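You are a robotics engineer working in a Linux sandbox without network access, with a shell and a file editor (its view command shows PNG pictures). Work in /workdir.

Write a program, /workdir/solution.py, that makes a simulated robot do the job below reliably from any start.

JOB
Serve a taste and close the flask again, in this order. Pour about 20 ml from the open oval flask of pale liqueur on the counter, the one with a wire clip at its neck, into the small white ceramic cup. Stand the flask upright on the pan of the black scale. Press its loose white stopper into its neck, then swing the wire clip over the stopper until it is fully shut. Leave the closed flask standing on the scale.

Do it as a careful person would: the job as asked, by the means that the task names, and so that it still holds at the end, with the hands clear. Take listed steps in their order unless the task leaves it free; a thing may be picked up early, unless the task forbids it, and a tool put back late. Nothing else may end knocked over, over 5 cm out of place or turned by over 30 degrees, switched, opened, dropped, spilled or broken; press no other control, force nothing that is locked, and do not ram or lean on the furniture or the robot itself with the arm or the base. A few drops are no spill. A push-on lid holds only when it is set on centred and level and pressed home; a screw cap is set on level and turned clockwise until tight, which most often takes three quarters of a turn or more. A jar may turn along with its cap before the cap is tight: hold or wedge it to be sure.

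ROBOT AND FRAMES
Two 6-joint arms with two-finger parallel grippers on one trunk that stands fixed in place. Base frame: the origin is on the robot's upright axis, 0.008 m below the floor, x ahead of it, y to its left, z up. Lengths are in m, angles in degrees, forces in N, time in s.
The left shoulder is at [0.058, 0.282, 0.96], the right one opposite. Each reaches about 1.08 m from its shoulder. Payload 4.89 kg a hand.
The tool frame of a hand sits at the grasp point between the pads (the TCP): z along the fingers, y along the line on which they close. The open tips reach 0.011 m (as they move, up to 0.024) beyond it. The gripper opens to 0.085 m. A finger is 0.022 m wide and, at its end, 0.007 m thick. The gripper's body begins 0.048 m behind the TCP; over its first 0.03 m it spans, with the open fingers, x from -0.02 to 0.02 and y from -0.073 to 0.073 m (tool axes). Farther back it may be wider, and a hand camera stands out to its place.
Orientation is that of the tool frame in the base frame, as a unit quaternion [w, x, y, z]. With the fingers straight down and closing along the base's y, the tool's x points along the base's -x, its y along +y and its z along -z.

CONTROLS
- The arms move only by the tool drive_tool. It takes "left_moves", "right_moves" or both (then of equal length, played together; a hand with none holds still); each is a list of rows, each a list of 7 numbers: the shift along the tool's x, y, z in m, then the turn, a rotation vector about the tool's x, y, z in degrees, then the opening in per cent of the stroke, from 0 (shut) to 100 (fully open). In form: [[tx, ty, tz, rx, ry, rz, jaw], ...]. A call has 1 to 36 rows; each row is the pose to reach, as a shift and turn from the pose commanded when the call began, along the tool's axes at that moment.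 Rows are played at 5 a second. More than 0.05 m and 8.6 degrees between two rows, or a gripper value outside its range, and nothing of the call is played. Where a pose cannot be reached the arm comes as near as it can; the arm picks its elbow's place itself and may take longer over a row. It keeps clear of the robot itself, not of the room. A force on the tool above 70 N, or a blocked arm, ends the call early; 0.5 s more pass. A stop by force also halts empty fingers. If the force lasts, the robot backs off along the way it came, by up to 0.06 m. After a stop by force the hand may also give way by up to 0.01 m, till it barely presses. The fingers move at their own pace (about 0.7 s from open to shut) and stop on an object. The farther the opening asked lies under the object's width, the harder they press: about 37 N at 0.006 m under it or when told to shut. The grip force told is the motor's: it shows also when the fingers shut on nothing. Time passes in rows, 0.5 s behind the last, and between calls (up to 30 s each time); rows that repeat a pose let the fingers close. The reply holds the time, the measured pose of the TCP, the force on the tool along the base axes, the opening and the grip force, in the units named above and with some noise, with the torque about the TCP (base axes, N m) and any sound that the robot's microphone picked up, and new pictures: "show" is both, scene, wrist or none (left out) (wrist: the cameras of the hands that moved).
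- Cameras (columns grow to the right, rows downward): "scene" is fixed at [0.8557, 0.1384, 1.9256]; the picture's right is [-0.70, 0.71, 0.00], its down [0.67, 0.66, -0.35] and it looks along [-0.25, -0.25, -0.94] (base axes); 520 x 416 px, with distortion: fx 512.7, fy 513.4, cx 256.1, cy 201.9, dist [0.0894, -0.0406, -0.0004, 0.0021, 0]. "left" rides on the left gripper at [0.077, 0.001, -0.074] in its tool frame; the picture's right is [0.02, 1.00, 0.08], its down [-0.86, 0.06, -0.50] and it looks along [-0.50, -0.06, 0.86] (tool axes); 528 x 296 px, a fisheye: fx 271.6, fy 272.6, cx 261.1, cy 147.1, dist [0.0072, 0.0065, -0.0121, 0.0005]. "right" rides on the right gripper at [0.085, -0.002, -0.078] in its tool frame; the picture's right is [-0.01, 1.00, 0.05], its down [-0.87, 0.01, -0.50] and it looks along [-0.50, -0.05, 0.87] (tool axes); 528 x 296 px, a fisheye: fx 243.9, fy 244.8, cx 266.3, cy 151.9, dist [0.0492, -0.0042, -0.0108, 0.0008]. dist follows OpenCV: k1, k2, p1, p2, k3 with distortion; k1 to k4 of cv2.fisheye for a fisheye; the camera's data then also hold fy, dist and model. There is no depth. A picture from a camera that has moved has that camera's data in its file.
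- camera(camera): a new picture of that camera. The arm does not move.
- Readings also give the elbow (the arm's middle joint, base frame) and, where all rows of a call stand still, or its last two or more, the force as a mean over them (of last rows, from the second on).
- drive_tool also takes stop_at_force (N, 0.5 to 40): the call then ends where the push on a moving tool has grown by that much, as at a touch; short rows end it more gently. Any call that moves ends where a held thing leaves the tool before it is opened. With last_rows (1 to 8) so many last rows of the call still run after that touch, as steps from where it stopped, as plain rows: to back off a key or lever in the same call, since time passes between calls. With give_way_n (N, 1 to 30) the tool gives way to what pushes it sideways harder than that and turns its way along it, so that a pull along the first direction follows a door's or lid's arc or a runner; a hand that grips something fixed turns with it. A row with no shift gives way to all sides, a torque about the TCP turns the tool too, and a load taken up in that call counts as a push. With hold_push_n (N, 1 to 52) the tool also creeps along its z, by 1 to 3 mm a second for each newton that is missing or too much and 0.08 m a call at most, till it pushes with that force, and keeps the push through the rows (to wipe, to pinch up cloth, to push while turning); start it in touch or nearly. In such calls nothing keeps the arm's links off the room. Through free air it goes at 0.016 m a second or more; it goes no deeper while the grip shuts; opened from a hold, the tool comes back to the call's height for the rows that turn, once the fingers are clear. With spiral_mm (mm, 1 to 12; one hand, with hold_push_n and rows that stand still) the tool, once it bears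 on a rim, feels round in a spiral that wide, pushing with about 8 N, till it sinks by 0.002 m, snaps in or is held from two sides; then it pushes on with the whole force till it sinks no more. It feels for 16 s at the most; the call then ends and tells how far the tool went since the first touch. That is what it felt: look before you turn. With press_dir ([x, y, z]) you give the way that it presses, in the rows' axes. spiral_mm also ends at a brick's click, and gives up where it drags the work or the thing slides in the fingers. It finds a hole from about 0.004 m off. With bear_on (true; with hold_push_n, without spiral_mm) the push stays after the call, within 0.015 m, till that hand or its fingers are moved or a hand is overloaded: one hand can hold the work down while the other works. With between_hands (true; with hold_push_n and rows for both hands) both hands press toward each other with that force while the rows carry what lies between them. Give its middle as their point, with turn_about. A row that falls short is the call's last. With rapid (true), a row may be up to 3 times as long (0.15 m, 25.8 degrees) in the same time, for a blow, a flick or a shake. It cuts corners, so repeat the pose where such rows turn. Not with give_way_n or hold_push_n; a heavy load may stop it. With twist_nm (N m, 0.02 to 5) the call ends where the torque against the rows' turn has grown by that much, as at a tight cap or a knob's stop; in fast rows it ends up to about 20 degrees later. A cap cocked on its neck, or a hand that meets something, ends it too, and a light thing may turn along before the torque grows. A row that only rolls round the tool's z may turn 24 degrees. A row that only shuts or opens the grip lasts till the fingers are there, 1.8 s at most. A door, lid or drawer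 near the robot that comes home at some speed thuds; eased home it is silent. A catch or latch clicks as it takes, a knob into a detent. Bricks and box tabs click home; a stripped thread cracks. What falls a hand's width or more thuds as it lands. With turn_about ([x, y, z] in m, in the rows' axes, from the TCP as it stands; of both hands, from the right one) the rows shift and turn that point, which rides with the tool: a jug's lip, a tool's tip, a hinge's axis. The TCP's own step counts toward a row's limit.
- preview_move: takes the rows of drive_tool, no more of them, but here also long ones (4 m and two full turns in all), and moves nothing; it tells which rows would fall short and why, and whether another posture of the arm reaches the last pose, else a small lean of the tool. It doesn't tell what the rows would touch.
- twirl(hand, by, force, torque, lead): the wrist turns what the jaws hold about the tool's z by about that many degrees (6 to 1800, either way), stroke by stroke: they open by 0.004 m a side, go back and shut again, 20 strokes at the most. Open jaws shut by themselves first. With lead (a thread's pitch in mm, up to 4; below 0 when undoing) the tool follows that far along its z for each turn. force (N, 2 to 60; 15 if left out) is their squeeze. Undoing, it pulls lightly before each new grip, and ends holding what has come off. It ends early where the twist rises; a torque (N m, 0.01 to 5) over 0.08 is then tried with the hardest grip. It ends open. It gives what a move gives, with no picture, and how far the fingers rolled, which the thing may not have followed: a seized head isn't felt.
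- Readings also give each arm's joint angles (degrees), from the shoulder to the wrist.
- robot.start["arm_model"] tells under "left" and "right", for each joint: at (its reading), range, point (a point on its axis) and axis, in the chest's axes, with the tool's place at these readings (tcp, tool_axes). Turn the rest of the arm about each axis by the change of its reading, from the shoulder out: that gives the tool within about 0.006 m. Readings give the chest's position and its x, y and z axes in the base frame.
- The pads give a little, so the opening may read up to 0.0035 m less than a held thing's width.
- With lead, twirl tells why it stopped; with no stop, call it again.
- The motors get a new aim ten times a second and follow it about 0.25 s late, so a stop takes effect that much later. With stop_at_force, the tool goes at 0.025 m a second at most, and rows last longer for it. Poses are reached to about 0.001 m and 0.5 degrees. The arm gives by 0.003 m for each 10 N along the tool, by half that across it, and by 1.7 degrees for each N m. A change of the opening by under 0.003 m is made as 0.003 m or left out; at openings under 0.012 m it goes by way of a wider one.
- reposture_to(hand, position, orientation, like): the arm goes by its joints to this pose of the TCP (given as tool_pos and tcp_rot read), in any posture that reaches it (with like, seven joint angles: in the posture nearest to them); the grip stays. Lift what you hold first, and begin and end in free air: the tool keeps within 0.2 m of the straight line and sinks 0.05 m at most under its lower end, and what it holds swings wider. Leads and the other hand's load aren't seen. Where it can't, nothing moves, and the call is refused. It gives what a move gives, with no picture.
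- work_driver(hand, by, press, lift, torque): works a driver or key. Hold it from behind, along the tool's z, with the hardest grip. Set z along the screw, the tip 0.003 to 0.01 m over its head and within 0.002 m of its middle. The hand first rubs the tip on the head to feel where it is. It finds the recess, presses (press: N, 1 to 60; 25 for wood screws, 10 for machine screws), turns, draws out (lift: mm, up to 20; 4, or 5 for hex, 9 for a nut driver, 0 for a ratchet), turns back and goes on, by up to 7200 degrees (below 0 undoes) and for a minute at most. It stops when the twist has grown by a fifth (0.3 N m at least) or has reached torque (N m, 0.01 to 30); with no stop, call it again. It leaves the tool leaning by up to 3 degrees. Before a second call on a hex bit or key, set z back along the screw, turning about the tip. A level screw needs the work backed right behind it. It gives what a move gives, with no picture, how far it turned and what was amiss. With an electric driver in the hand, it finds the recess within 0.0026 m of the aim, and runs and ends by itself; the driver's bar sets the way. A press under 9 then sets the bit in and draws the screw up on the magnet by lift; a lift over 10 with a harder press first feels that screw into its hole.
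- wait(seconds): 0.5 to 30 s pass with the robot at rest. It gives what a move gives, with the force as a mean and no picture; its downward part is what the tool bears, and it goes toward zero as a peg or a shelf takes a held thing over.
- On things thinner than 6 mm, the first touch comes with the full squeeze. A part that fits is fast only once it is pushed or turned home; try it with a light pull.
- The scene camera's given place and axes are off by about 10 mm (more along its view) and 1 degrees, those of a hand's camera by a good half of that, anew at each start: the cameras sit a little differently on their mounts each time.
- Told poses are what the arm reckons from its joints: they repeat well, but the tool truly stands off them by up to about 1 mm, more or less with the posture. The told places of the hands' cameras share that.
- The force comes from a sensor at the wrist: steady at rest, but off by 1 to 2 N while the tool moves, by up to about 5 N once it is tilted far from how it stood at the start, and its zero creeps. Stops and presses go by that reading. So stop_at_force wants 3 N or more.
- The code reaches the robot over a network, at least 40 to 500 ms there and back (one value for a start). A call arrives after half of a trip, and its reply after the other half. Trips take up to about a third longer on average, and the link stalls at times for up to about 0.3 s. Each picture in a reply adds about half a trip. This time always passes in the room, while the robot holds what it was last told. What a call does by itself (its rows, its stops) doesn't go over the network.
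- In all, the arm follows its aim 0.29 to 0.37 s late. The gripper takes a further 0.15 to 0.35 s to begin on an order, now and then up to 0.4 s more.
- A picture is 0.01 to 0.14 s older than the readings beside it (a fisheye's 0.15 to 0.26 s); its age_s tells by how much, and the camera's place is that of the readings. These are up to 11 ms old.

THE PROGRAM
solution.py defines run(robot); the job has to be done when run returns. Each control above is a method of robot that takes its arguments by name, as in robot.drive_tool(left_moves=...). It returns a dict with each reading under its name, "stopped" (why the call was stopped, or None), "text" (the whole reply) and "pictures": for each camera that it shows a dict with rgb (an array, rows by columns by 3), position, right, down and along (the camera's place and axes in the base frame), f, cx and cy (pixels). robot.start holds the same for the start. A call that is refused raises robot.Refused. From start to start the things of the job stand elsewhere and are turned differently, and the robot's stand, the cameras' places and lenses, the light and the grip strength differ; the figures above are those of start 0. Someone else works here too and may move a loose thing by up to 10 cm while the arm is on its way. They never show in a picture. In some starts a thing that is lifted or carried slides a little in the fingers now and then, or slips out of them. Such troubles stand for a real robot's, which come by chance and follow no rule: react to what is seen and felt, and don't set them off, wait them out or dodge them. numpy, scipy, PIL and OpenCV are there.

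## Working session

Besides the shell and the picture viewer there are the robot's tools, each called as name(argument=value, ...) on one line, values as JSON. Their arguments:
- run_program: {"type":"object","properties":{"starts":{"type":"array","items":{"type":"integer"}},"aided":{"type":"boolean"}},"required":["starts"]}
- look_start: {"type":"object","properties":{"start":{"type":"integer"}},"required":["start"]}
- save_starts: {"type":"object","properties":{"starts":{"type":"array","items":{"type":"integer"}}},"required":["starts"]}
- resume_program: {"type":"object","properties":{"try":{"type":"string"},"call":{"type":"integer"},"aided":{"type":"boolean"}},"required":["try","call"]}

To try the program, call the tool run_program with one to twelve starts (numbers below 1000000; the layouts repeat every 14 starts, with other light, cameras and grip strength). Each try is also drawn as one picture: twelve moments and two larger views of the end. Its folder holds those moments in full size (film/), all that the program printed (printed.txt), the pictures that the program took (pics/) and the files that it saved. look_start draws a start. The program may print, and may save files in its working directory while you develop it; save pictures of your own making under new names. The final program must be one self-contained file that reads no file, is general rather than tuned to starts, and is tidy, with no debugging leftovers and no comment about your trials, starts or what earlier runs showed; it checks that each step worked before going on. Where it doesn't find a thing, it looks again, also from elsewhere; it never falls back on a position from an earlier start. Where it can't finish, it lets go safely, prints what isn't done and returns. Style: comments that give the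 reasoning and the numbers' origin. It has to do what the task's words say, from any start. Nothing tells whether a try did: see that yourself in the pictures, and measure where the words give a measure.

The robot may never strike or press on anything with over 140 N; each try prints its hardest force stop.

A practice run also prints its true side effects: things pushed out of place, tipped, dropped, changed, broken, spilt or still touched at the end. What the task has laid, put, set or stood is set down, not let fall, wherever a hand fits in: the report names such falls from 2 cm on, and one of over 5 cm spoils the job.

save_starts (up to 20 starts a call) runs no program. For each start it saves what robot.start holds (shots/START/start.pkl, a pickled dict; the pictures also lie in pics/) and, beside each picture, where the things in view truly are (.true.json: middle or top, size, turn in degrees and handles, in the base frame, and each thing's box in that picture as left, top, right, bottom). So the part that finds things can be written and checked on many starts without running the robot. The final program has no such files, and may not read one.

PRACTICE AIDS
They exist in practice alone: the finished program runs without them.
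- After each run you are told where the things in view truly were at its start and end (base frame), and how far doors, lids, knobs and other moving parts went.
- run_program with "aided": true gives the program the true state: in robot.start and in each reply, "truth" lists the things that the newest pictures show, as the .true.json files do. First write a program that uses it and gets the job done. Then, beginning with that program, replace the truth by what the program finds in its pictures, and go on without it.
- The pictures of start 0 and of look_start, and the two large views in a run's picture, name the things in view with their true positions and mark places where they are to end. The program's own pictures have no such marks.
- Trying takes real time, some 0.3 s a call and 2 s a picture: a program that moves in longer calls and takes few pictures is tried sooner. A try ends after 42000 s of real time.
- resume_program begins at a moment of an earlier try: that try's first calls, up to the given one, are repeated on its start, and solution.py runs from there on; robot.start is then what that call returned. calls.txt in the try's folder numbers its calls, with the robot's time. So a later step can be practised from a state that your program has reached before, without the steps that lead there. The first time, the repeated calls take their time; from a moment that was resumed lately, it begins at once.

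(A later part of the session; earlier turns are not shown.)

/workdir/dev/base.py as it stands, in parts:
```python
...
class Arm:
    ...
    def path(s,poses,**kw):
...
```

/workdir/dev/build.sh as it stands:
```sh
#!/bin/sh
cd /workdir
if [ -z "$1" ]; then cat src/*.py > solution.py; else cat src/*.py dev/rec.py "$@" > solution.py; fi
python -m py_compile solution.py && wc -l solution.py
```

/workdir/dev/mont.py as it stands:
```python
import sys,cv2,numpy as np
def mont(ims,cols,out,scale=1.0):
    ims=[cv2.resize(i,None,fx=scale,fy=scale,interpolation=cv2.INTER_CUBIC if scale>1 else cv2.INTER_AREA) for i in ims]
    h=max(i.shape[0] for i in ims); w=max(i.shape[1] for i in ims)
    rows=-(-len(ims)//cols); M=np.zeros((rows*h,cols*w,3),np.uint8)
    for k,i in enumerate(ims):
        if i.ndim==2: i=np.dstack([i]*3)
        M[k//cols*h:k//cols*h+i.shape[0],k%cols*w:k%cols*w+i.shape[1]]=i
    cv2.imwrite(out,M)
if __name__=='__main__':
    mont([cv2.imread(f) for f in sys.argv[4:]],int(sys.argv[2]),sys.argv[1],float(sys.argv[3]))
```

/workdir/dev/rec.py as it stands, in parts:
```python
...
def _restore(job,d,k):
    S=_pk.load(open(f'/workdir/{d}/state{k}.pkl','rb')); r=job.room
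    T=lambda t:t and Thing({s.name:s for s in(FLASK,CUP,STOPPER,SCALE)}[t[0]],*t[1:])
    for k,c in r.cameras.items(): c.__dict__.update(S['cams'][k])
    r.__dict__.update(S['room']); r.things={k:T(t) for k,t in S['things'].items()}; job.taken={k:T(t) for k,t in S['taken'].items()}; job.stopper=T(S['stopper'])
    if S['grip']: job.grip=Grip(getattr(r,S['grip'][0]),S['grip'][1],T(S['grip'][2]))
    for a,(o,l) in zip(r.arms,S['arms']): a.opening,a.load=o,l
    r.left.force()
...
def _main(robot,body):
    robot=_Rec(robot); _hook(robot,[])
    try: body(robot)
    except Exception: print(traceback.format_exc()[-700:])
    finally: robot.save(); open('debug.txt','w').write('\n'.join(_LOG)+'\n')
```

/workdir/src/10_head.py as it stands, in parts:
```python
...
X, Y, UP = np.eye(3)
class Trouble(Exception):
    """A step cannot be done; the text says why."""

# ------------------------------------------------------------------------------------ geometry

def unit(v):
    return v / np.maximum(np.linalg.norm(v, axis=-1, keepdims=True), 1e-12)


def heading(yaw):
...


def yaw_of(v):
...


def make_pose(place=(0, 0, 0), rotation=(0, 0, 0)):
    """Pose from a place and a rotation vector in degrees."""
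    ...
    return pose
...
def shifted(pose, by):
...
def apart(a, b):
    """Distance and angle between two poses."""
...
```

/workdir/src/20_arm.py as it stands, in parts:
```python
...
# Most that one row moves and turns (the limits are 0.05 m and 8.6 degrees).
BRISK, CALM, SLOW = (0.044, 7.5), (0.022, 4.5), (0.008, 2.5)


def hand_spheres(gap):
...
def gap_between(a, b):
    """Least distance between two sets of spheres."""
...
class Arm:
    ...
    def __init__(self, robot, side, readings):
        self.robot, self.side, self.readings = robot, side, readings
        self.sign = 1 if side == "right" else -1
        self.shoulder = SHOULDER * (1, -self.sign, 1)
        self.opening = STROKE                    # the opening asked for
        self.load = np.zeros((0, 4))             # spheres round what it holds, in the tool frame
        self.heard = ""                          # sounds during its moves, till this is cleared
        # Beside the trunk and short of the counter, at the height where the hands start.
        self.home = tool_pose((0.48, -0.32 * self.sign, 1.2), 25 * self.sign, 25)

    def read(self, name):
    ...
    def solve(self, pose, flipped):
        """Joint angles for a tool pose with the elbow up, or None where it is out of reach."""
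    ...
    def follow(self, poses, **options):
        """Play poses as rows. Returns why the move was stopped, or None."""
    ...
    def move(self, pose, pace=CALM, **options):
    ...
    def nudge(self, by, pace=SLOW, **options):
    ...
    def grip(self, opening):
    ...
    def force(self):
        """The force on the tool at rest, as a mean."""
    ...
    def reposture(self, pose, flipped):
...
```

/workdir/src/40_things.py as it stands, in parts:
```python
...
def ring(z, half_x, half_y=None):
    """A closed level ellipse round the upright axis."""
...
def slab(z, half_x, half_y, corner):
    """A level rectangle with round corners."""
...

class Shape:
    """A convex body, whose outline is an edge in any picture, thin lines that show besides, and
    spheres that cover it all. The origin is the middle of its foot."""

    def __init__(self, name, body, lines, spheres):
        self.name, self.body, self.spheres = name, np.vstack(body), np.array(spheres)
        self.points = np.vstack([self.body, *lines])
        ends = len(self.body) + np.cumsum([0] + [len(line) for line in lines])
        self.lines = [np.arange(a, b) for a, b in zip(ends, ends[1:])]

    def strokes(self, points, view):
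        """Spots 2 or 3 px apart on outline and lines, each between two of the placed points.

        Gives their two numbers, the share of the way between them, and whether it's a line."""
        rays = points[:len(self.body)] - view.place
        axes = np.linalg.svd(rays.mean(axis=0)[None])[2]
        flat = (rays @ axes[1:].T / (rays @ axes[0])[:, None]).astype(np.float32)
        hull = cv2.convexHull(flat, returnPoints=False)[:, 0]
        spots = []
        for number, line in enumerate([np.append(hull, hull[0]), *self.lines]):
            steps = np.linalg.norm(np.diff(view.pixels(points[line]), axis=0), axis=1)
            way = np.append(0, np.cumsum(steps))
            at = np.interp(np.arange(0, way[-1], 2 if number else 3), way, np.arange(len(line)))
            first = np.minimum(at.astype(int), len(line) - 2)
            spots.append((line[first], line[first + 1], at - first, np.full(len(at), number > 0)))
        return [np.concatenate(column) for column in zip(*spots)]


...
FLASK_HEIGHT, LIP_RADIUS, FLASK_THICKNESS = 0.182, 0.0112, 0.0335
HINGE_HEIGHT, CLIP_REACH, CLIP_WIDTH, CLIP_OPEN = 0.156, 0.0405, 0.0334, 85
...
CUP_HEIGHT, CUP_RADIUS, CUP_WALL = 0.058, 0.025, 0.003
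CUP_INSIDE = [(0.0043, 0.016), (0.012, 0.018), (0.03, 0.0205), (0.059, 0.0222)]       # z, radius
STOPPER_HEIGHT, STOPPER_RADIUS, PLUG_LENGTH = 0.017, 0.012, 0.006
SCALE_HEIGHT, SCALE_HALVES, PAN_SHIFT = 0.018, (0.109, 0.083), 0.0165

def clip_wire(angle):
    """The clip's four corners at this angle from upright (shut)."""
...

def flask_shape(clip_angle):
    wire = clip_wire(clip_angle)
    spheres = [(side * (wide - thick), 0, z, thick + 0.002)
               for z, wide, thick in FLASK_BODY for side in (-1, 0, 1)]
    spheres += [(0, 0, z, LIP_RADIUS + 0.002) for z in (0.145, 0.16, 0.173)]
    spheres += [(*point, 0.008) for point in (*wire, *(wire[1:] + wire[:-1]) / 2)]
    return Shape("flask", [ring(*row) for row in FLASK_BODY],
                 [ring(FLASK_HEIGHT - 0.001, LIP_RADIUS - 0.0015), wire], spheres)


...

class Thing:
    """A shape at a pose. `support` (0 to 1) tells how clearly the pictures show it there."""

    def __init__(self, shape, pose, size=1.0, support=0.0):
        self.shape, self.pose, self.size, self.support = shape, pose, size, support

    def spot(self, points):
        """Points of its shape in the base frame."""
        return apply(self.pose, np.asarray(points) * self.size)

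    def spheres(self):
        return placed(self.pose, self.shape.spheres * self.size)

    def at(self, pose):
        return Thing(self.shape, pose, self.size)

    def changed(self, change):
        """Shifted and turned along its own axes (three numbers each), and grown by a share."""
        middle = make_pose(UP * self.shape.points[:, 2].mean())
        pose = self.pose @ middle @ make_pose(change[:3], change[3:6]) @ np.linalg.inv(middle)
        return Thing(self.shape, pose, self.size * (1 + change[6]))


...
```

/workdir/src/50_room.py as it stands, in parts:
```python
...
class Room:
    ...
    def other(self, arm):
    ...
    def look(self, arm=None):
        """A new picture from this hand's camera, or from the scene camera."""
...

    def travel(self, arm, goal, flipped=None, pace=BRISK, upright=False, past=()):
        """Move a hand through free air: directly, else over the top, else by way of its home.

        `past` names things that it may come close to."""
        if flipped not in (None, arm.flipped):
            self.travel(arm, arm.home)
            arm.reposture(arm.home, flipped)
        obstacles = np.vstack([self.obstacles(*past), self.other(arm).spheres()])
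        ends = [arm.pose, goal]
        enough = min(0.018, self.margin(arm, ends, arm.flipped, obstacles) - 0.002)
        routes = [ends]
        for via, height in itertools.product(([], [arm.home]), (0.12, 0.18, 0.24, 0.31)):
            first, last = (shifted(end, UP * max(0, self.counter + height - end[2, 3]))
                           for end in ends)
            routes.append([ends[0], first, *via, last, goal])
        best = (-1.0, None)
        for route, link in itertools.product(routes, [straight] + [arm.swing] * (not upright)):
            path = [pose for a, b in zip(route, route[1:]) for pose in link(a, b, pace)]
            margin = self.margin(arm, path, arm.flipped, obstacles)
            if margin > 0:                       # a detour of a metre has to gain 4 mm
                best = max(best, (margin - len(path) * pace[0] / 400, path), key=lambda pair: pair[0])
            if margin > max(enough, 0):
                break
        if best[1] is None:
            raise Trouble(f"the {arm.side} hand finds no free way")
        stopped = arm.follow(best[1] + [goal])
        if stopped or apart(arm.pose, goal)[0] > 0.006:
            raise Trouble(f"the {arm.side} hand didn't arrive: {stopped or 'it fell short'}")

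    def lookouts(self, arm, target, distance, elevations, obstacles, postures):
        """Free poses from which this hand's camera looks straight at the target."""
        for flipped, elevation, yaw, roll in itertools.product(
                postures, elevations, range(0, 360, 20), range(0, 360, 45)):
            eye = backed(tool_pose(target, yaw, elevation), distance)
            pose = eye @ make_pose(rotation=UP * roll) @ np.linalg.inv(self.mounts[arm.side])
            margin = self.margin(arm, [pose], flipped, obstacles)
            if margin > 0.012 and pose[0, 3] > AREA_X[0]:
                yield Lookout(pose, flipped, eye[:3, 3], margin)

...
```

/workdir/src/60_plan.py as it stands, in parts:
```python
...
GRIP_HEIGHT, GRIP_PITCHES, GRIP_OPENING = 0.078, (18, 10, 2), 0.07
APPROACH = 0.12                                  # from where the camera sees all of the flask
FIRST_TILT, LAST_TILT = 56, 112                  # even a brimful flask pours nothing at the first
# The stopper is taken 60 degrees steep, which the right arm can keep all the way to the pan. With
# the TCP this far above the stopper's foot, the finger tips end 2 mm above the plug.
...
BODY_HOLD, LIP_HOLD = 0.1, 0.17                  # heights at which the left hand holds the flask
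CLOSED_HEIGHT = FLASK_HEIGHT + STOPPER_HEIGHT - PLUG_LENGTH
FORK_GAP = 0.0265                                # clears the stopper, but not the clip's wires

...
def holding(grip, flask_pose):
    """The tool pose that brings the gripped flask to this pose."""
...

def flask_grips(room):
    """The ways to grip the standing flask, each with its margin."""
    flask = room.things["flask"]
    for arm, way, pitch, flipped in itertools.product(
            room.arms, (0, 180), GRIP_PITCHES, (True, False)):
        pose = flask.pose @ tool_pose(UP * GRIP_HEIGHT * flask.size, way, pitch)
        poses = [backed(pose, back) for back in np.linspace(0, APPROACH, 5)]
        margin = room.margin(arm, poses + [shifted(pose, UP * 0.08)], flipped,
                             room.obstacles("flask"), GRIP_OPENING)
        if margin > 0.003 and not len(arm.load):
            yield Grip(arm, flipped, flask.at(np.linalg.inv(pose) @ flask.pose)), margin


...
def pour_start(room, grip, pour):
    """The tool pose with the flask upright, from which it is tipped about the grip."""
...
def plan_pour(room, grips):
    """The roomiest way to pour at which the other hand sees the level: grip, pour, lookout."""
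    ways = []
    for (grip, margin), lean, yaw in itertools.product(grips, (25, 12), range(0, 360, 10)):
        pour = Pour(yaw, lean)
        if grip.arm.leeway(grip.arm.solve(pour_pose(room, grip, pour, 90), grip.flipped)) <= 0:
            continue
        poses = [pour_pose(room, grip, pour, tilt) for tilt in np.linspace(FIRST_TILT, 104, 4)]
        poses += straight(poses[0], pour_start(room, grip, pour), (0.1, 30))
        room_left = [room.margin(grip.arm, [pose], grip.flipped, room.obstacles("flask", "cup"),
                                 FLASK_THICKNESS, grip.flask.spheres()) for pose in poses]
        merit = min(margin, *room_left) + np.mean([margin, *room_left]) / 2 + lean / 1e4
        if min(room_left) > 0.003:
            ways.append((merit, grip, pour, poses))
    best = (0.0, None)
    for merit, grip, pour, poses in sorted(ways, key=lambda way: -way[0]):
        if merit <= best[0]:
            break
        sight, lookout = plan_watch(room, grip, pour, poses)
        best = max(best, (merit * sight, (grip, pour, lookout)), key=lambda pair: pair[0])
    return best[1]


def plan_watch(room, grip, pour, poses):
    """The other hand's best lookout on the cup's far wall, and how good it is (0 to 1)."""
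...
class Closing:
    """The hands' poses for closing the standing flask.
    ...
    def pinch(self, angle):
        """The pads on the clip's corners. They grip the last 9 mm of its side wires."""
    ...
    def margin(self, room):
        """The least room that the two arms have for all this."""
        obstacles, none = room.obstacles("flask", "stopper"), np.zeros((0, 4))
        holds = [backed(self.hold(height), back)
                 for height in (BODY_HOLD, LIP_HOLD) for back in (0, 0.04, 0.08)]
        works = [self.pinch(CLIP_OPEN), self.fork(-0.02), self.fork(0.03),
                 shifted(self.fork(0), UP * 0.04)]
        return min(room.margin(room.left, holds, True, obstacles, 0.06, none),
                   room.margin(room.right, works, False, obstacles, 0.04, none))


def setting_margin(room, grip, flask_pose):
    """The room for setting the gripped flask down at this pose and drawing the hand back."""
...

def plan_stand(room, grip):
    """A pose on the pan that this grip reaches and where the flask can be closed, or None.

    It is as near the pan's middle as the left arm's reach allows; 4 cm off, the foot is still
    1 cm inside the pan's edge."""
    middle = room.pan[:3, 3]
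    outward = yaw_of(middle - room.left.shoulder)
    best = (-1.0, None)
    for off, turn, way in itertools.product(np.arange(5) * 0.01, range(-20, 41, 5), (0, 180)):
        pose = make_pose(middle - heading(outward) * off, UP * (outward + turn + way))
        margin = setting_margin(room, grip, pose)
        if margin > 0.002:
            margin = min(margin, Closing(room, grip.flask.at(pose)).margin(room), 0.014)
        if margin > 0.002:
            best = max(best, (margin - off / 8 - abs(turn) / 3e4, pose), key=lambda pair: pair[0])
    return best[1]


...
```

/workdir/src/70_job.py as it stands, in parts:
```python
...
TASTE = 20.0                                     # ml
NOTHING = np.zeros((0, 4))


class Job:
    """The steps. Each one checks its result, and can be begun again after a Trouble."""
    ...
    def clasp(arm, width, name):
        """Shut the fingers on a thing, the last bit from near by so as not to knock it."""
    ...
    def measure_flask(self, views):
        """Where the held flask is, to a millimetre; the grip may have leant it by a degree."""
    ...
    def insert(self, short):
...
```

View /workdir/pics/m.png

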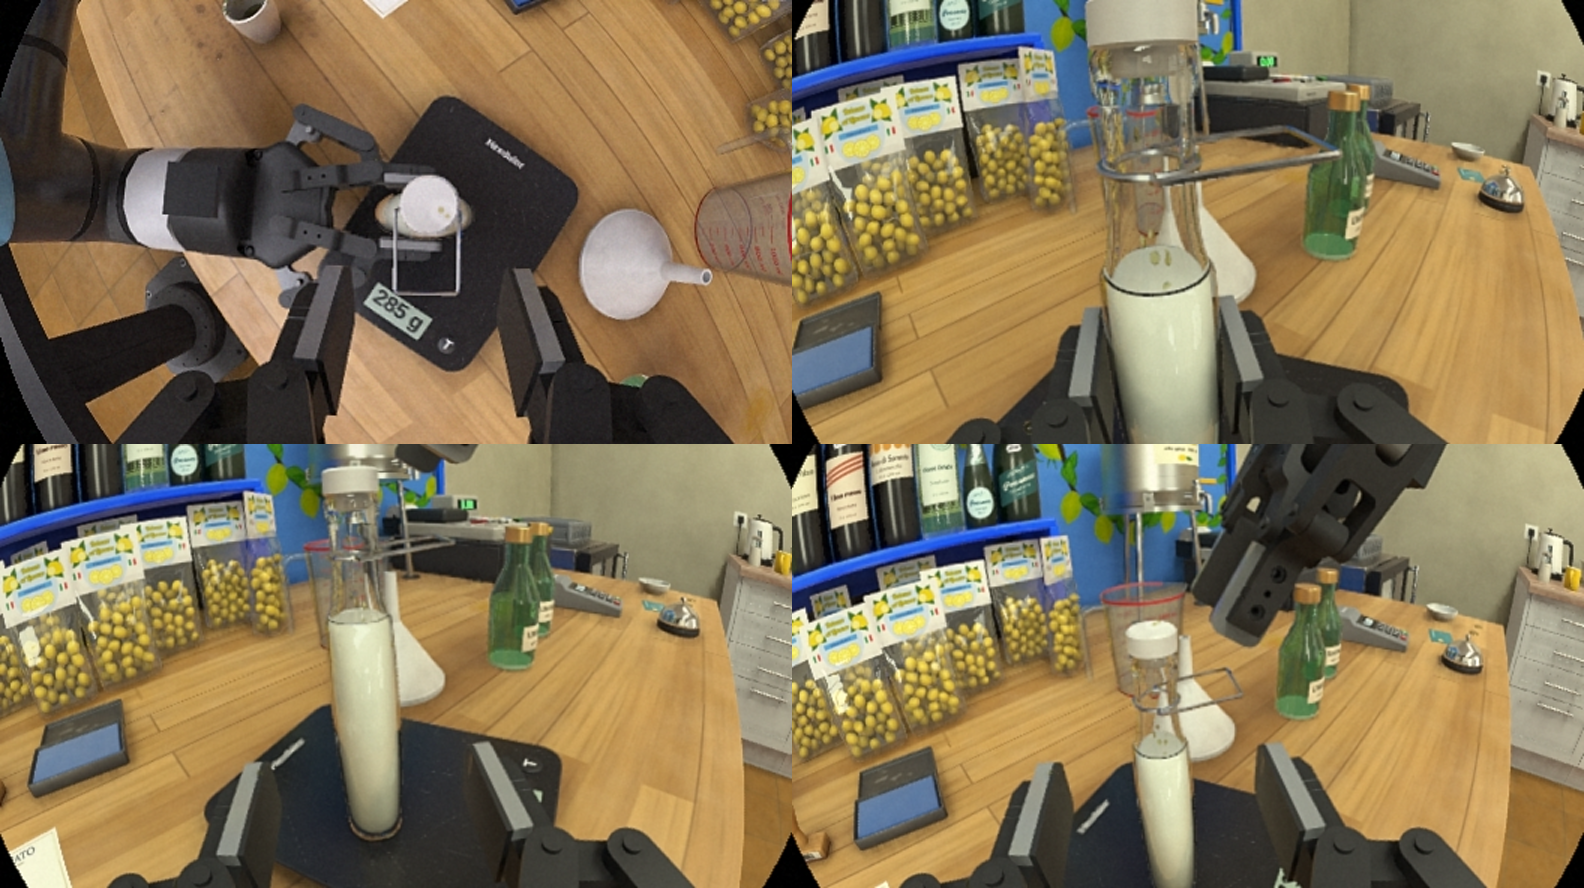

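View /workdir/runs/019_start15/film.png

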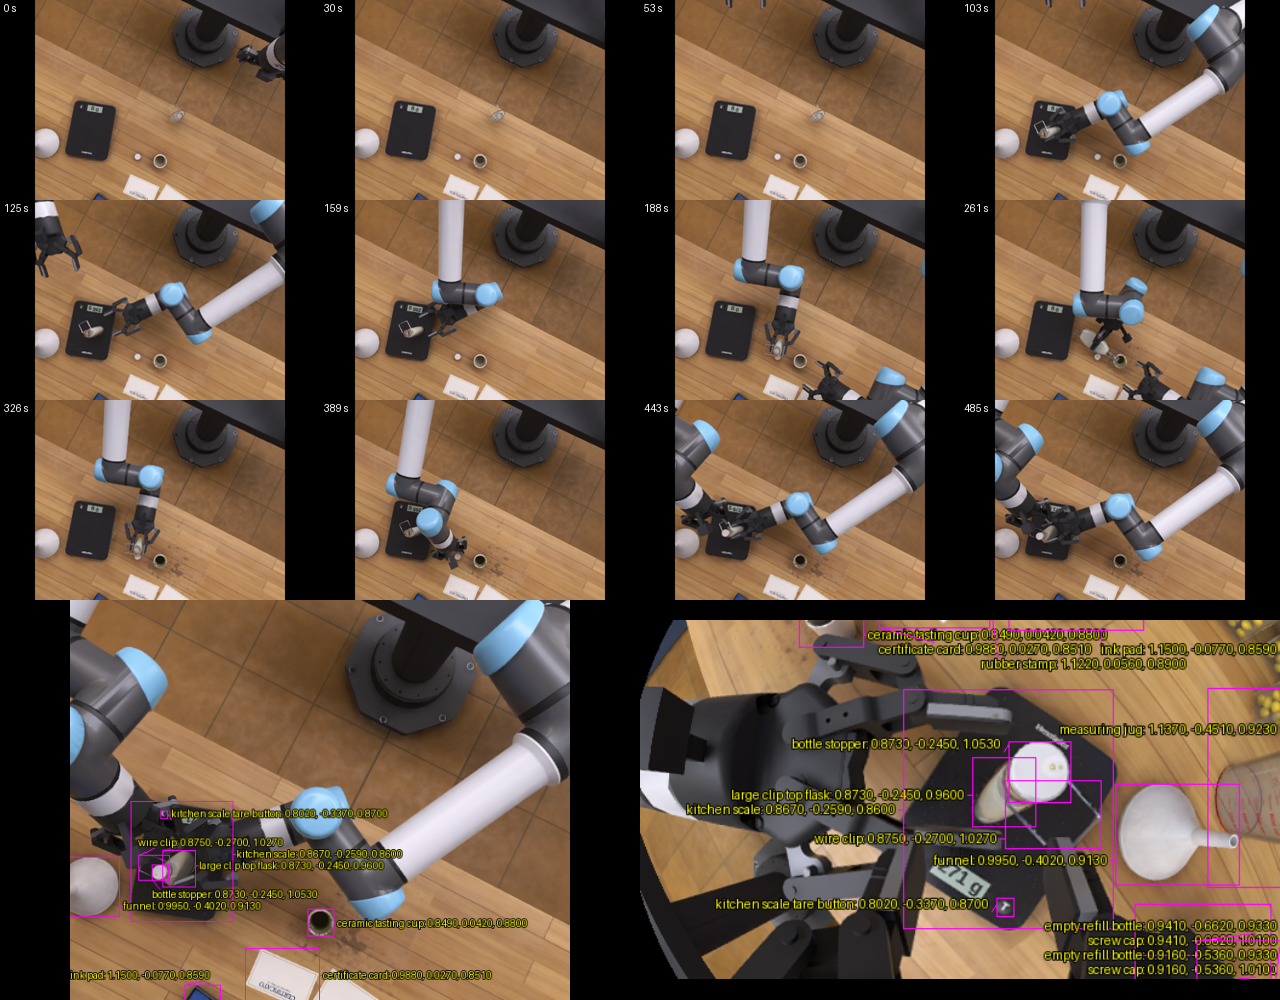

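```bash
cd /workdir && cat > dev/x_sw.py <<'E'
def _body(robot):
    job=Job(robot); _restore(job,'runs/019_start15',229); room=job.room; arm=job.right
    closing=job.measure_flask([room.look(job.right), room.look(job.left)]); angle=85
    arm.move(closing.pinch(angle), SLOW, stop_at_force=5)
    free=arm.force(); job.clasp(arm, CLIP_WIDTH * closing.flask.size, "clip"); g=arm.gap; print(g,arm.read('grip_force'))
    for d in (-0.002,-0.001,0.001,0.0005,0.0):
        arm.grip(g+0.006); arm.grip(g+d); print(d,arm.gap,arm.read('grip_force'))
    arm.grip(0); arm.grip(g); print('from shut',arm.gap,arm.read('grip_force'))
    angles = np.linspace(angle, 6, math.ceil(angle / 8) + 1)
    for here, there in zip(angles, angles[1:]):
        step = (closing.pinch(there) - closing.pinch(here))[:3, 3]
        push = arm.read("force") - free
        room.look(job.left)
        print('%.0f'%here, robot.truth['wire clip']['now'], '%.1f'%(push @ unit(step)), push, arm.gap, arm.read('grip_force'))
        if push @ unit(step) < -20 or np.linalg.norm(push) > 25: break
        arm.nudge(step + 0.00025 * (push - unit(step) * (push @ unit(step))))
    arm.grip(CLIP_WIDTH + 0.012); room.look(job.left); print(robot.truth['wire clip']['now'])
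def run(robot): _main(robot,_body)
E
dev/build.sh dev/x_sw.py
```

```text
1539 solution.py
```

resume_program(try="019_start15", call=229, aided=true)

```text
start 15: the program ran to its end; ended at 501 s after 43 calls; force stops 0; side effects: stock clip is still touched; something was spilt; picture: runs/022_start15/film.png
truly, at the start (base frame, m): large clip top flask middle [0.665, 0.025, 0.942], turned -28.0 degrees; ceramic tasting cup middle [0.849, 0.042, 0.88], turned 112.0 degrees; kitchen scale pan top [0.885, -0.254, 0.869], turned -73.0 degrees; wire clip middle [0.653, 0.002, 1.009], turned to 85.0 degrees (shut 0.0, open 85.0)
truly, at the end (base frame, m): large clip top flask middle [0.857, -0.233, 0.96], turned -39.0 degrees; ceramic tasting cup middle [0.849, 0.042, 0.88], turned 112.0 degrees; wire clip middle [0.844, -0.248, 1.041], turned to 50.8 degrees (shut 0.0, open 85.0); bottle stopper middle [0.856, -0.233, 1.053], turned -128.0 degrees; kitchen scale middle [0.867, -0.259, 0.86], turned -73.0 degrees; kitchen scale tare button middle [0.802, -0.337, 0.87], slid to -0.0 (shut 0.0, open 0.002); funnel middle [0.995, -0.402, 0.913], turned -18.0 degrees; screw cap middle [0.916, -0.536, 1.01], turned -76.0 degrees; certificate card middle [0.988, 0.027, 0.851], its own corners [[0.947, 0.089, 0.851], [0.954, -0.038, 0.851], [1.03, -0.034, 0.851], [1.023, 0.093, 0.851]], 100% lying open; empty refill bottle middle [0.916, -0.536, 0.933], turned -76.0 degrees; ink pad middle [1.15, -0.077, 0.859], turned -98.0 degrees; measuring jug middle [1.137, -0.451, 0.923], turned 73.0 degrees; rubber stamp middle [1.122, 0.056, 0.89], turned -107.0 degrees; certificate card middle [0.97, 0.168, 0.851], its own corners [[0.94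, 0.235, 0.851], [0.925, 0.109, 0.851], [1.0, 0.1, 0.851], [1.015, 0.226, 0.851]], 100% lying open; screw cap middle [0.941, -0.662, 1.01], turned -91.0 degrees; lemon sweets bag middle [1.288, -0.17, 0.953], turned -89.0 degrees
truly, parts that move: wire clip turns from 0 (shut) to 85 (open) degrees: 85 at the start, 50.8 to 85 on the way, 50.8 at the end; kitchen scale tare button slides from 0 (shut) to 2 (open) mm: -0 at the start, -0 to -0 on the way, -0 at the end
0.0328 87.7
-0.002 0.0328 23.5
-0.001 0.0328 5.9
0.001 0.0344 0.3
0.0005 0.0331 0.3
0.0 0.0331 0.4
from shut 0.0337 0.5
85 85.0 0.2 [ 1.77 -1.12  0.16] 0.0337 0.5
78 75.7 0.3 [ 0.77 -0.52  0.26] 0.0331 0.5
71 65.9 -0.2 [ 0.87 -0.32 -0.34] 0.0331 0.2
63 59.3 0.1 [ 0.37 -0.92  0.36] 0.0337 0.6
56 57.4 -0.2 [ 0.47 -0.32 -0.34] 0.0331 0.5
49 55.3 -0.2 [ 0.07 -0.32 -0.14] 0.0331 0.6
42 53.5 -0.0 [ 0.07  0.08 -0.14] 0.0331 0.1
35 52.0 -0.1 [ 0.17 -0.22 -0.04] 0.0331 0.0
28 50.8 0.0 [-0.23  0.18  0.06] 0.0331 0.1
20 50.8 -0.2 [-0.33 -0.02  0.06] 0.0331 0.0
13 50.8 0.0 [-0.23  0.18  0.16] 0.0331 0.0
50.8
```

```bash
cd /workdir && cat dev/t_plan.py && cat > dev/t8.py <<'E'
import sys; sys.path.insert(0,'dev')
from load import *
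exec(open('dev/rec.py').read())
for d in ('runs/019_start18','runs/019_start21'):
    log=pickle.load(open(d+'/log.pkl','rb')); rd={}
    for n,kw,r,st in log: rd.update(r)
    print(open(d+'/debug.txt').read()[-400:])
    class R: start=rd; wait=lambda s,**k:{'left_mean force':[0,0,0]}
    job=Job(R()); k=max(int(f.split('state')[-1][:-4]) for f in glob.glob(d+'/state*')); _restore(job,d,k); room=job.room
    print(job.right.joints)
    if 'flask' in room.things:
        for g,m in flask_grips(room):
            p=plan_stand(room,g); t=holding(g,room.things['flask'].pose)
            print(g.arm.side,g.flipped,'%.3f'%m,'%.0f'%yaw_of(t[:,2]),np.round(g.arm.solve(t,g.flipped)),None if p is None else (round(yaw_of(holding(g,p)[:,2])),np.round(g.arm.solve(holding(g,p),g.flipped))))
E
python dev/t8.py
```

```text
import sys; sys.path.insert(0,'dev')
from load import *
def make_room(n):
    d=run_dir(n); views,cams,h,truth,log=load_log(d)
    room=Room(SimpleNamespace(start=log[0][2])); room.cameras=cams; room.counter=h
    F=pickle.load(open(d+'/found.pkl','rb'))
    for sh in(FLASK,CUP,STOPPER,SCALE): room.things[sh.name]=Thing(sh,*F[sh.name])
    room.pan_on_scale=np.linalg.inv(room.things['scale'].pose)@pan_of(room.things['scale'],views)
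    room.clutter=other_things(views,h,room.things.values())
    for a,v in zip(room.arms,(views[1],views[6])): room.mounts[a.side]=np.linalg.inv(Arm(None,a.side,v.rd).pose)@v.pose
    room.err=np.linalg.norm(room.pan[:3,3]-truth[PA]['top'])
    return room
def gd(room,g):
    t=holding(g,room.things['flask'].pose); return '%s%s y%.0f p%.0f'%(g.arm.side[0],'F' if g.flipped else 'N',yaw_of(t[:,2]),-np.degrees(np.arcsin(t[2,2])))
if __name__=='__main__':
  for n in map(int,sys.argv[1:]):
    room=make_room(n); t0=time.time()
    G=list(flask_grips(room)); S=[plan_stand(room,g) for g,m in G]; t1=time.time()
    print(n,'pan err %.1f'%(room.err*1000),len(room.clutter),[gd(room,g)+' %.0f %s'%(m*1000,'-' if s is None else 'S') for (g,m),s in zip(G,S)])
    p=plan_pour(room,[g for g,s in zip(G,S) if s is not None])
    if p:
        g,pour,lk=p; s=plan_stand(room,g); c=Closing(room,g.flask.at(s))
        print('   ',gd(room,g),pour,'watch',lk.flipped,np.round(lk.eye-room.things['cup'].pose[:3,3],2),'%.3f'%lk.margin,'stand off %.0f hinge %.0f'%(1000*apart(s,room.pan)[0],c.hinge),c.pushed,'%.3f'%c.margin(room),'t %.1f %.1f'%(t1-t0,time.time()-t1),flush=True)
    else: print('    NONE', 'pour only:',plan_pour(room,G) is not None)
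25 STEP stand
29 confirm flask True sup 0.23 err [ 0.9 -1.7  0.5] tilt 0.0/0 yaw -1.3
32 confirm flask True sup 0.25 err [ 1.1 -3.9  0.5] tilt 0.0/0 yaw 1.8
37 stand RAISED Trouble('the right hand finds no free way')

[-1.7 56.4 49.8 81.7 20.2 64. ]
right False 0.021 93 [ -2.  56.  59. 100.  19.  75.] (-40, array([  19.,   53.,   83.,  193.,  145., -153.]))
right False 0.007 93 [-2. 58. 57. 87. 11. 61.] None
25 STEP stand
29 confirm flask True sup 0.28 err [ 0.8  1.3 -0.4] tilt 0.0/0 yaw 2.1
32 confirm flask True sup 0.36 err [ 1.1  0.3 -0.4] tilt 0.0/0 yaw -0.1
37 stand RAISED Trouble('the right hand finds no free way')

[ 16.7  47.5  80.6 152.8  19.7 116. ]
left False 0.013 -82 [ -8.  32. 111. 143.  18.  90.] (-52, array([ 23.,  70.,  46., 186.,  63., 170.]))
right False 0.020 98 [ 17.  51.  81. 156.  20. 116.] (-37, array([  19.,   58.,   72.,  189.,  143., -155.]))
```

```bash
cd /workdir && cp -r src src_bak2 && cat > dev/ed.py <<'E'
def rep(p,old,new,n=1):
    s=open(p).read(); assert s.count(old)>=1,(p,old[:60]); assert n==0 or s.count(old)==n,(p,old[:60],s.count(old)); open(p,'w').write(s.replace(old,new))
def between(p,a,b,new):
    s=open(p).read(); i=s.index(a); j=s.index(b,i) if b else len(s); open(p,'w').write(s[:i]+new+s[j:])
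E
python - <<'E'
import sys; sys.path.insert(0,'dev')
from ed import *
p='src/40_things.py'
between(p,'class Shape:','            steps = np.linalg.norm(np.diff(view.pixels','''class Shape:
    """Convex bodies, whose outlines are edges in any picture, thin lines that show besides, and
    spheres that cover it all. The origin is the middle of its foot."""

    def __init__(self, name, bodies, lines, spheres):
        parts = [np.vstack(body) for body in bodies] + lines
        self.name, self.points, self.spheres = name, np.vstack(parts), np.array(spheres)
        numbers = np.split(np.arange(len(self.points)), np.cumsum([len(p) for p in parts[:-1]], dtype=int))
        self.bodies, self.lines = numbers[:len(bodies)], numbers[len(bodies):]

    def strokes(self, points, view):
        """Spots 2 or 3 px apart on outlines and lines, each between two of the placed points.

        Gives their two numbers, the share of the way between them, and whether it's a line."""
        rays = points - view.place
        axes = np.linalg.svd(rays.mean(axis=0)[None])[2]
        flat = (rays @ axes[1:].T / (rays @ axes[0])[:, None]).astype(np.float32)
        hulls = [body[cv2.convexHull(flat[body], returnPoints=False)[:, 0]] for body in self.bodies]
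        outlines = [(np.append(hull, hull[0]), False) for hull in hulls]
        spots = []
        for line, thin in outlines + [(line, True) for line in self.lines]:
''')
rep(p,"2 if number else 3","2 if thin else 3"); rep(p,"np.full(len(at), number > 0)","np.full(len(at), thin)")
rep(p,"SCALE_HEIGHT, SCALE_HALVES, PAN_SHIFT =","CLOSED_HEIGHT = FLASK_HEIGHT + STOPPER_HEIGHT - PLUG_LENGTH\nSCALE_HEIGHT, SCALE_HALVES, PAN_SHIFT =")
between(p,'def flask_shape','class Thing','''def flask_shape(plugged, clip_angle=CLIP_OPEN):
    wire = clip_wire(clip_angle)
    bodies, lines = [[ring(*row) for row in FLASK_BODY]], [wire]
    spheres = [(side * (wide - thick), 0, z, thick + 0.002)
               for z, wide, thick in FLASK_BODY for side in (-1, 0, 1)]
    spheres += [(0, 0, z, LIP_RADIUS + 0.002) for z in (0.145, 0.16, 0.173)]
    spheres += [(*point, 0.008) for point in (*wire, *(wire[1:] + wire[:-1]) / 2)]
    if plugged:
        bodies.append([ring(z, STOPPER_RADIUS) for z in (FLASK_HEIGHT + 0.001, CLOSED_HEIGHT)])
        spheres.append((0, 0, FLASK_HEIGHT + 0.004, STOPPER_RADIUS + 0.002))
    else:
        lines.append(ring(FLASK_HEIGHT - 0.001, LIP_RADIUS - 0.0015))
    return Shape("flask", bodies, lines, spheres)


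FLASK = flask_shape(plugged=False)
CUP = Shape("cup", [[ring(z, radius + CUP_WALL) for z, radius in CUP_INSIDE]],
            [ring(CUP_HEIGHT, CUP_RADIUS - CUP_WALL / 2)],
            [(0, 0, 0.025, CUP_RADIUS)] + [(*point, 0.006) for point in ring(0.053, 0.02)[::2]])
STOPPER = Shape("stopper", [[ring(z, STOPPER_RADIUS) for z in (0.01, STOPPER_HEIGHT + 0.0005)]],
                [], [(0, 0, 0.009, STOPPER_RADIUS + 0.002)])
SCALE = Shape("scale", [[slab(z, *SCALE_HALVES, 0.019) for z in (0.012, 0.016)]], [],
              [(x, y, 0, SCALE_HEIGHT + 0.004) for x in np.linspace(-0.095, 0.095, 10)
               for y in np.linspace(-0.07, 0.07, 8)])


''')

p='src/20_arm.py'
rep(p,"BRISK, CALM, SLOW = (0.044, 7.5), (0.022, 4.5), (0.008, 2.5)\n","BRISK, CALM, SLOW = (0.044, 7.5), (0.022, 4.5), (0.008, 2.5)\nNOTHING = np.zeros((0, 4))                       # an empty set of spheres\n")
rep(p,"self.load = np.zeros((0, 4))             #","self.load = NOTHING                      #")
for q in ('src/50_room.py','src/60_plan.py'): rep(q,"np.zeros((0, 4))","NOTHING",0)
rep('src/70_job.py',"NOTHING = np.zeros((0, 4))\n","")

p='src/50_room.py'
between(p,'    def travel(','    def lookouts','''    def way(self, arm, ends, flipped, obstacles, load=None):
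        """Rows from one tool pose to another: direct, else over the top, else by way of home.

        A load goes calmly and stays upright. Gives None where there is no way."""
        loaded = len(arm.load if load is None else load)
        pace = CALM if loaded else BRISK
        links = [straight] if loaded else [straight, arm.swing]
        enough = min(0.018, self.margin(arm, ends, flipped, obstacles, load=load) - 0.002)
        routes = [ends]
        for via, height in itertools.product(([], [arm.home]), (0.12, 0.18, 0.24, 0.31)):
            first, last = (shifted(end, UP * max(0, self.counter + height - end[2, 3]))
                           for end in ends)
            routes.append([ends[0], first, *via, last, ends[1]])
        ways = []
        for route, link in itertools.product(routes, links):
            rows = [pose for a, b in zip(route, route[1:]) for pose in link(a, b, pace)]
            margin = self.margin(arm, rows, flipped, obstacles, load=load)
            if margin > 0:                       # a detour of a metre has to gain 4 mm
                ways.append((margin - len(rows) * pace[0] / 400, rows))
                if margin > enough:
                    break
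        return best_of(ways)

    def travel(self, arm, goal, flipped=None):
        """Move a hand through free air; its wrist changes posture only at home."""
        if flipped not in (None, arm.flipped):
            self.travel(arm, arm.home)
            arm.reposture(arm.home, flipped)
        obstacles = np.vstack([self.obstacles(), self.other(arm).spheres()])
        rows = self.way(arm, [arm.pose, goal], arm.flipped, obstacles)
        if rows is None:
            raise Trouble(f"the {arm.side} hand finds no free way")
        stopped = arm.follow(rows + [goal])
        if stopped or apart(arm.pose, goal)[0] > 0.006:
            raise Trouble(f"the {arm.side} hand didn't arrive: {stopped or 'it fell short'}")

''')
rep('src/10_head.py','''# ------------------------------------------------------------------------------------ geometry
''','''def best_of(rated):
    """The choice with the highest merit among pairs of merit and choice; None if there is none."""
    return max(rated, key=lambda pair: pair[0], default=(0, None))[1]


# ------------------------------------------------------------------------------------ geometry
''')

p='src/60_plan.py'
rep(p,"CLOSED_HEIGHT = FLASK_HEIGHT + STOPPER_HEIGHT - PLUG_LENGTH\n","")
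rep(p,'''def flask_grips(room):''','''def lifted(room, grip):
    """The tool pose from which the flask is carried on: as it is now, or will be once lifted."""
    flask = room.things.get("flask")
    return shifted(holding(grip, flask.pose), UP * LIFT) if flask else grip.arm.pose


def can_carry(room, grip, start, goal):
    """Both poses may be in reach, and yet a joint's limit lie between them."""
    return room.way(grip.arm, [start, goal], grip.flipped, room.obstacles("flask"),
                    grip.flask.spheres()) is not None


def flask_grips(room):''')
rep(p,"APPROACH = 0.12                                  # from where the camera sees all of the flask\n","APPROACH = 0.12                                  # from where the camera sees all of the flask\nLIFT = 0.04\n")
rep(p,'''        if merit <= best[0]:
            break
        sight, lookout = plan_watch(room, grip, pour, poses)
        best = max(best, (merit * sight, (grip, pour, lookout)), key=lambda pair: pair[0])
''','''        if merit <= best[0]:
            break
        if can_carry(room, grip, lifted(room, grip), pour_start(room, grip, pour)):
            sight, lookout = plan_watch(room, grip, pour, poses)
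            if merit * sight > best[0]:
                best = (merit * sight, (grip, pour, lookout))
''')
between(p,'''    best = (-1.0, None)
    for off, turn''',None,'''    poses = []
    for off, turn, way in itertools.product(np.arange(5) * 0.01, range(-20, 41, 5), (0, 180)):
        pose = make_pose(middle - heading(outward) * off, UP * (outward + turn + way))
        margin = setting_margin(room, grip, pose)
        if margin > 0.002:
            margin = min(margin, Closing(room, grip.flask.at(pose)).margin(room), 0.014)
        if margin > 0.002:
            poses.append((margin - off / 8 - abs(turn) / 3e4, pose))
    return best_in_reach(room, grip, poses)


def plan_rest(room, grip):
    """A free pose on the counter where this grip can leave the flask and either hand can take it.

    It lies no nearer to the robot than the other things do, so that it is on the counter."""
    places = np.array([thing.pose[:3, 3] for thing in room.things.values()])
    poses = []
    for x, y, yaw in itertools.product(places[:, 0].min() + np.arange(4) * 0.04,
                                       np.linspace(-0.2, 0.2, 9), range(0, 360, 30)):
        pose = make_pose((x, y, room.counter), UP * yaw)
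        margin = min(gap_between(grip.flask.at(pose).spheres(), room.obstacles("flask")) / 2,
                     setting_margin(room, grip, pose))
        if margin > 0.004:
            poses.append((margin * (2 + abs(heading(yaw)[0]) - 2 * abs(y) - x), pose))
    pose = best_in_reach(room, grip, poses)
    if pose is None:
        raise Trouble("there is no free place for the flask")
    return pose
''')
rep(p,'''def plan_stand(room, grip):''','''def best_in_reach(room, grip, rated):
    """The best of these rated flask poses to which there is a way, or None."""
    for _, pose in sorted(rated, key=lambda pair: -pair[0]):
        if can_carry(room, grip, lifted(room, grip), shifted(holding(grip, pose), UP * LIFT)):
            return pose
    return None


def plan_stand(room, grip):''')
rep(p,'''        obstacles, none = room.obstacles("flask", "stopper"), NOTHING
''','''        obstacles = room.obstacles("flask", "stopper")
'''); rep(p,", none)",", NOTHING)",2)
E
sed -n 40,62p src/50_room.py
```

```text
    def obstacles(self, *without):
        return np.vstack([thing.spheres() for name, thing in self.things.items()
                          if name not in without] + [NOTHING])

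    def margin(self, arm, poses, flipped, obstacles, gap=None, load=None):
        """The least room that these tool poses leave; 5 degrees at a joint count as 1 cm."""
        least = AMPLE
        for pose in poses:
            joints = arm.solve(pose, flipped)
            if arm.leeway(joints) <= 0:
                return -1.0
            spheres = arm.spheres(joints, gap, load)
            own = spheres[:len(spheres) - len(arm.load if load is None else load)]
            # The other things are known only roughly: they make a way worse, but never bar it.
            least = min(least, 0.002 * arm.leeway(joints), gap_between(spheres, obstacles),
                        (own[:, 2] - own[:, 3]).min() - self.counter,
                        max(0.004, 0.01 + gap_between(spheres, self.clutter) / 2))
        return least

    def way(self, arm, ends, flipped, obstacles, load=None):
        """Rows from one tool pose to another: direct, else over the top, else by way of home.

        A load goes calmly and stays upright. Gives None where there is no way."""
```

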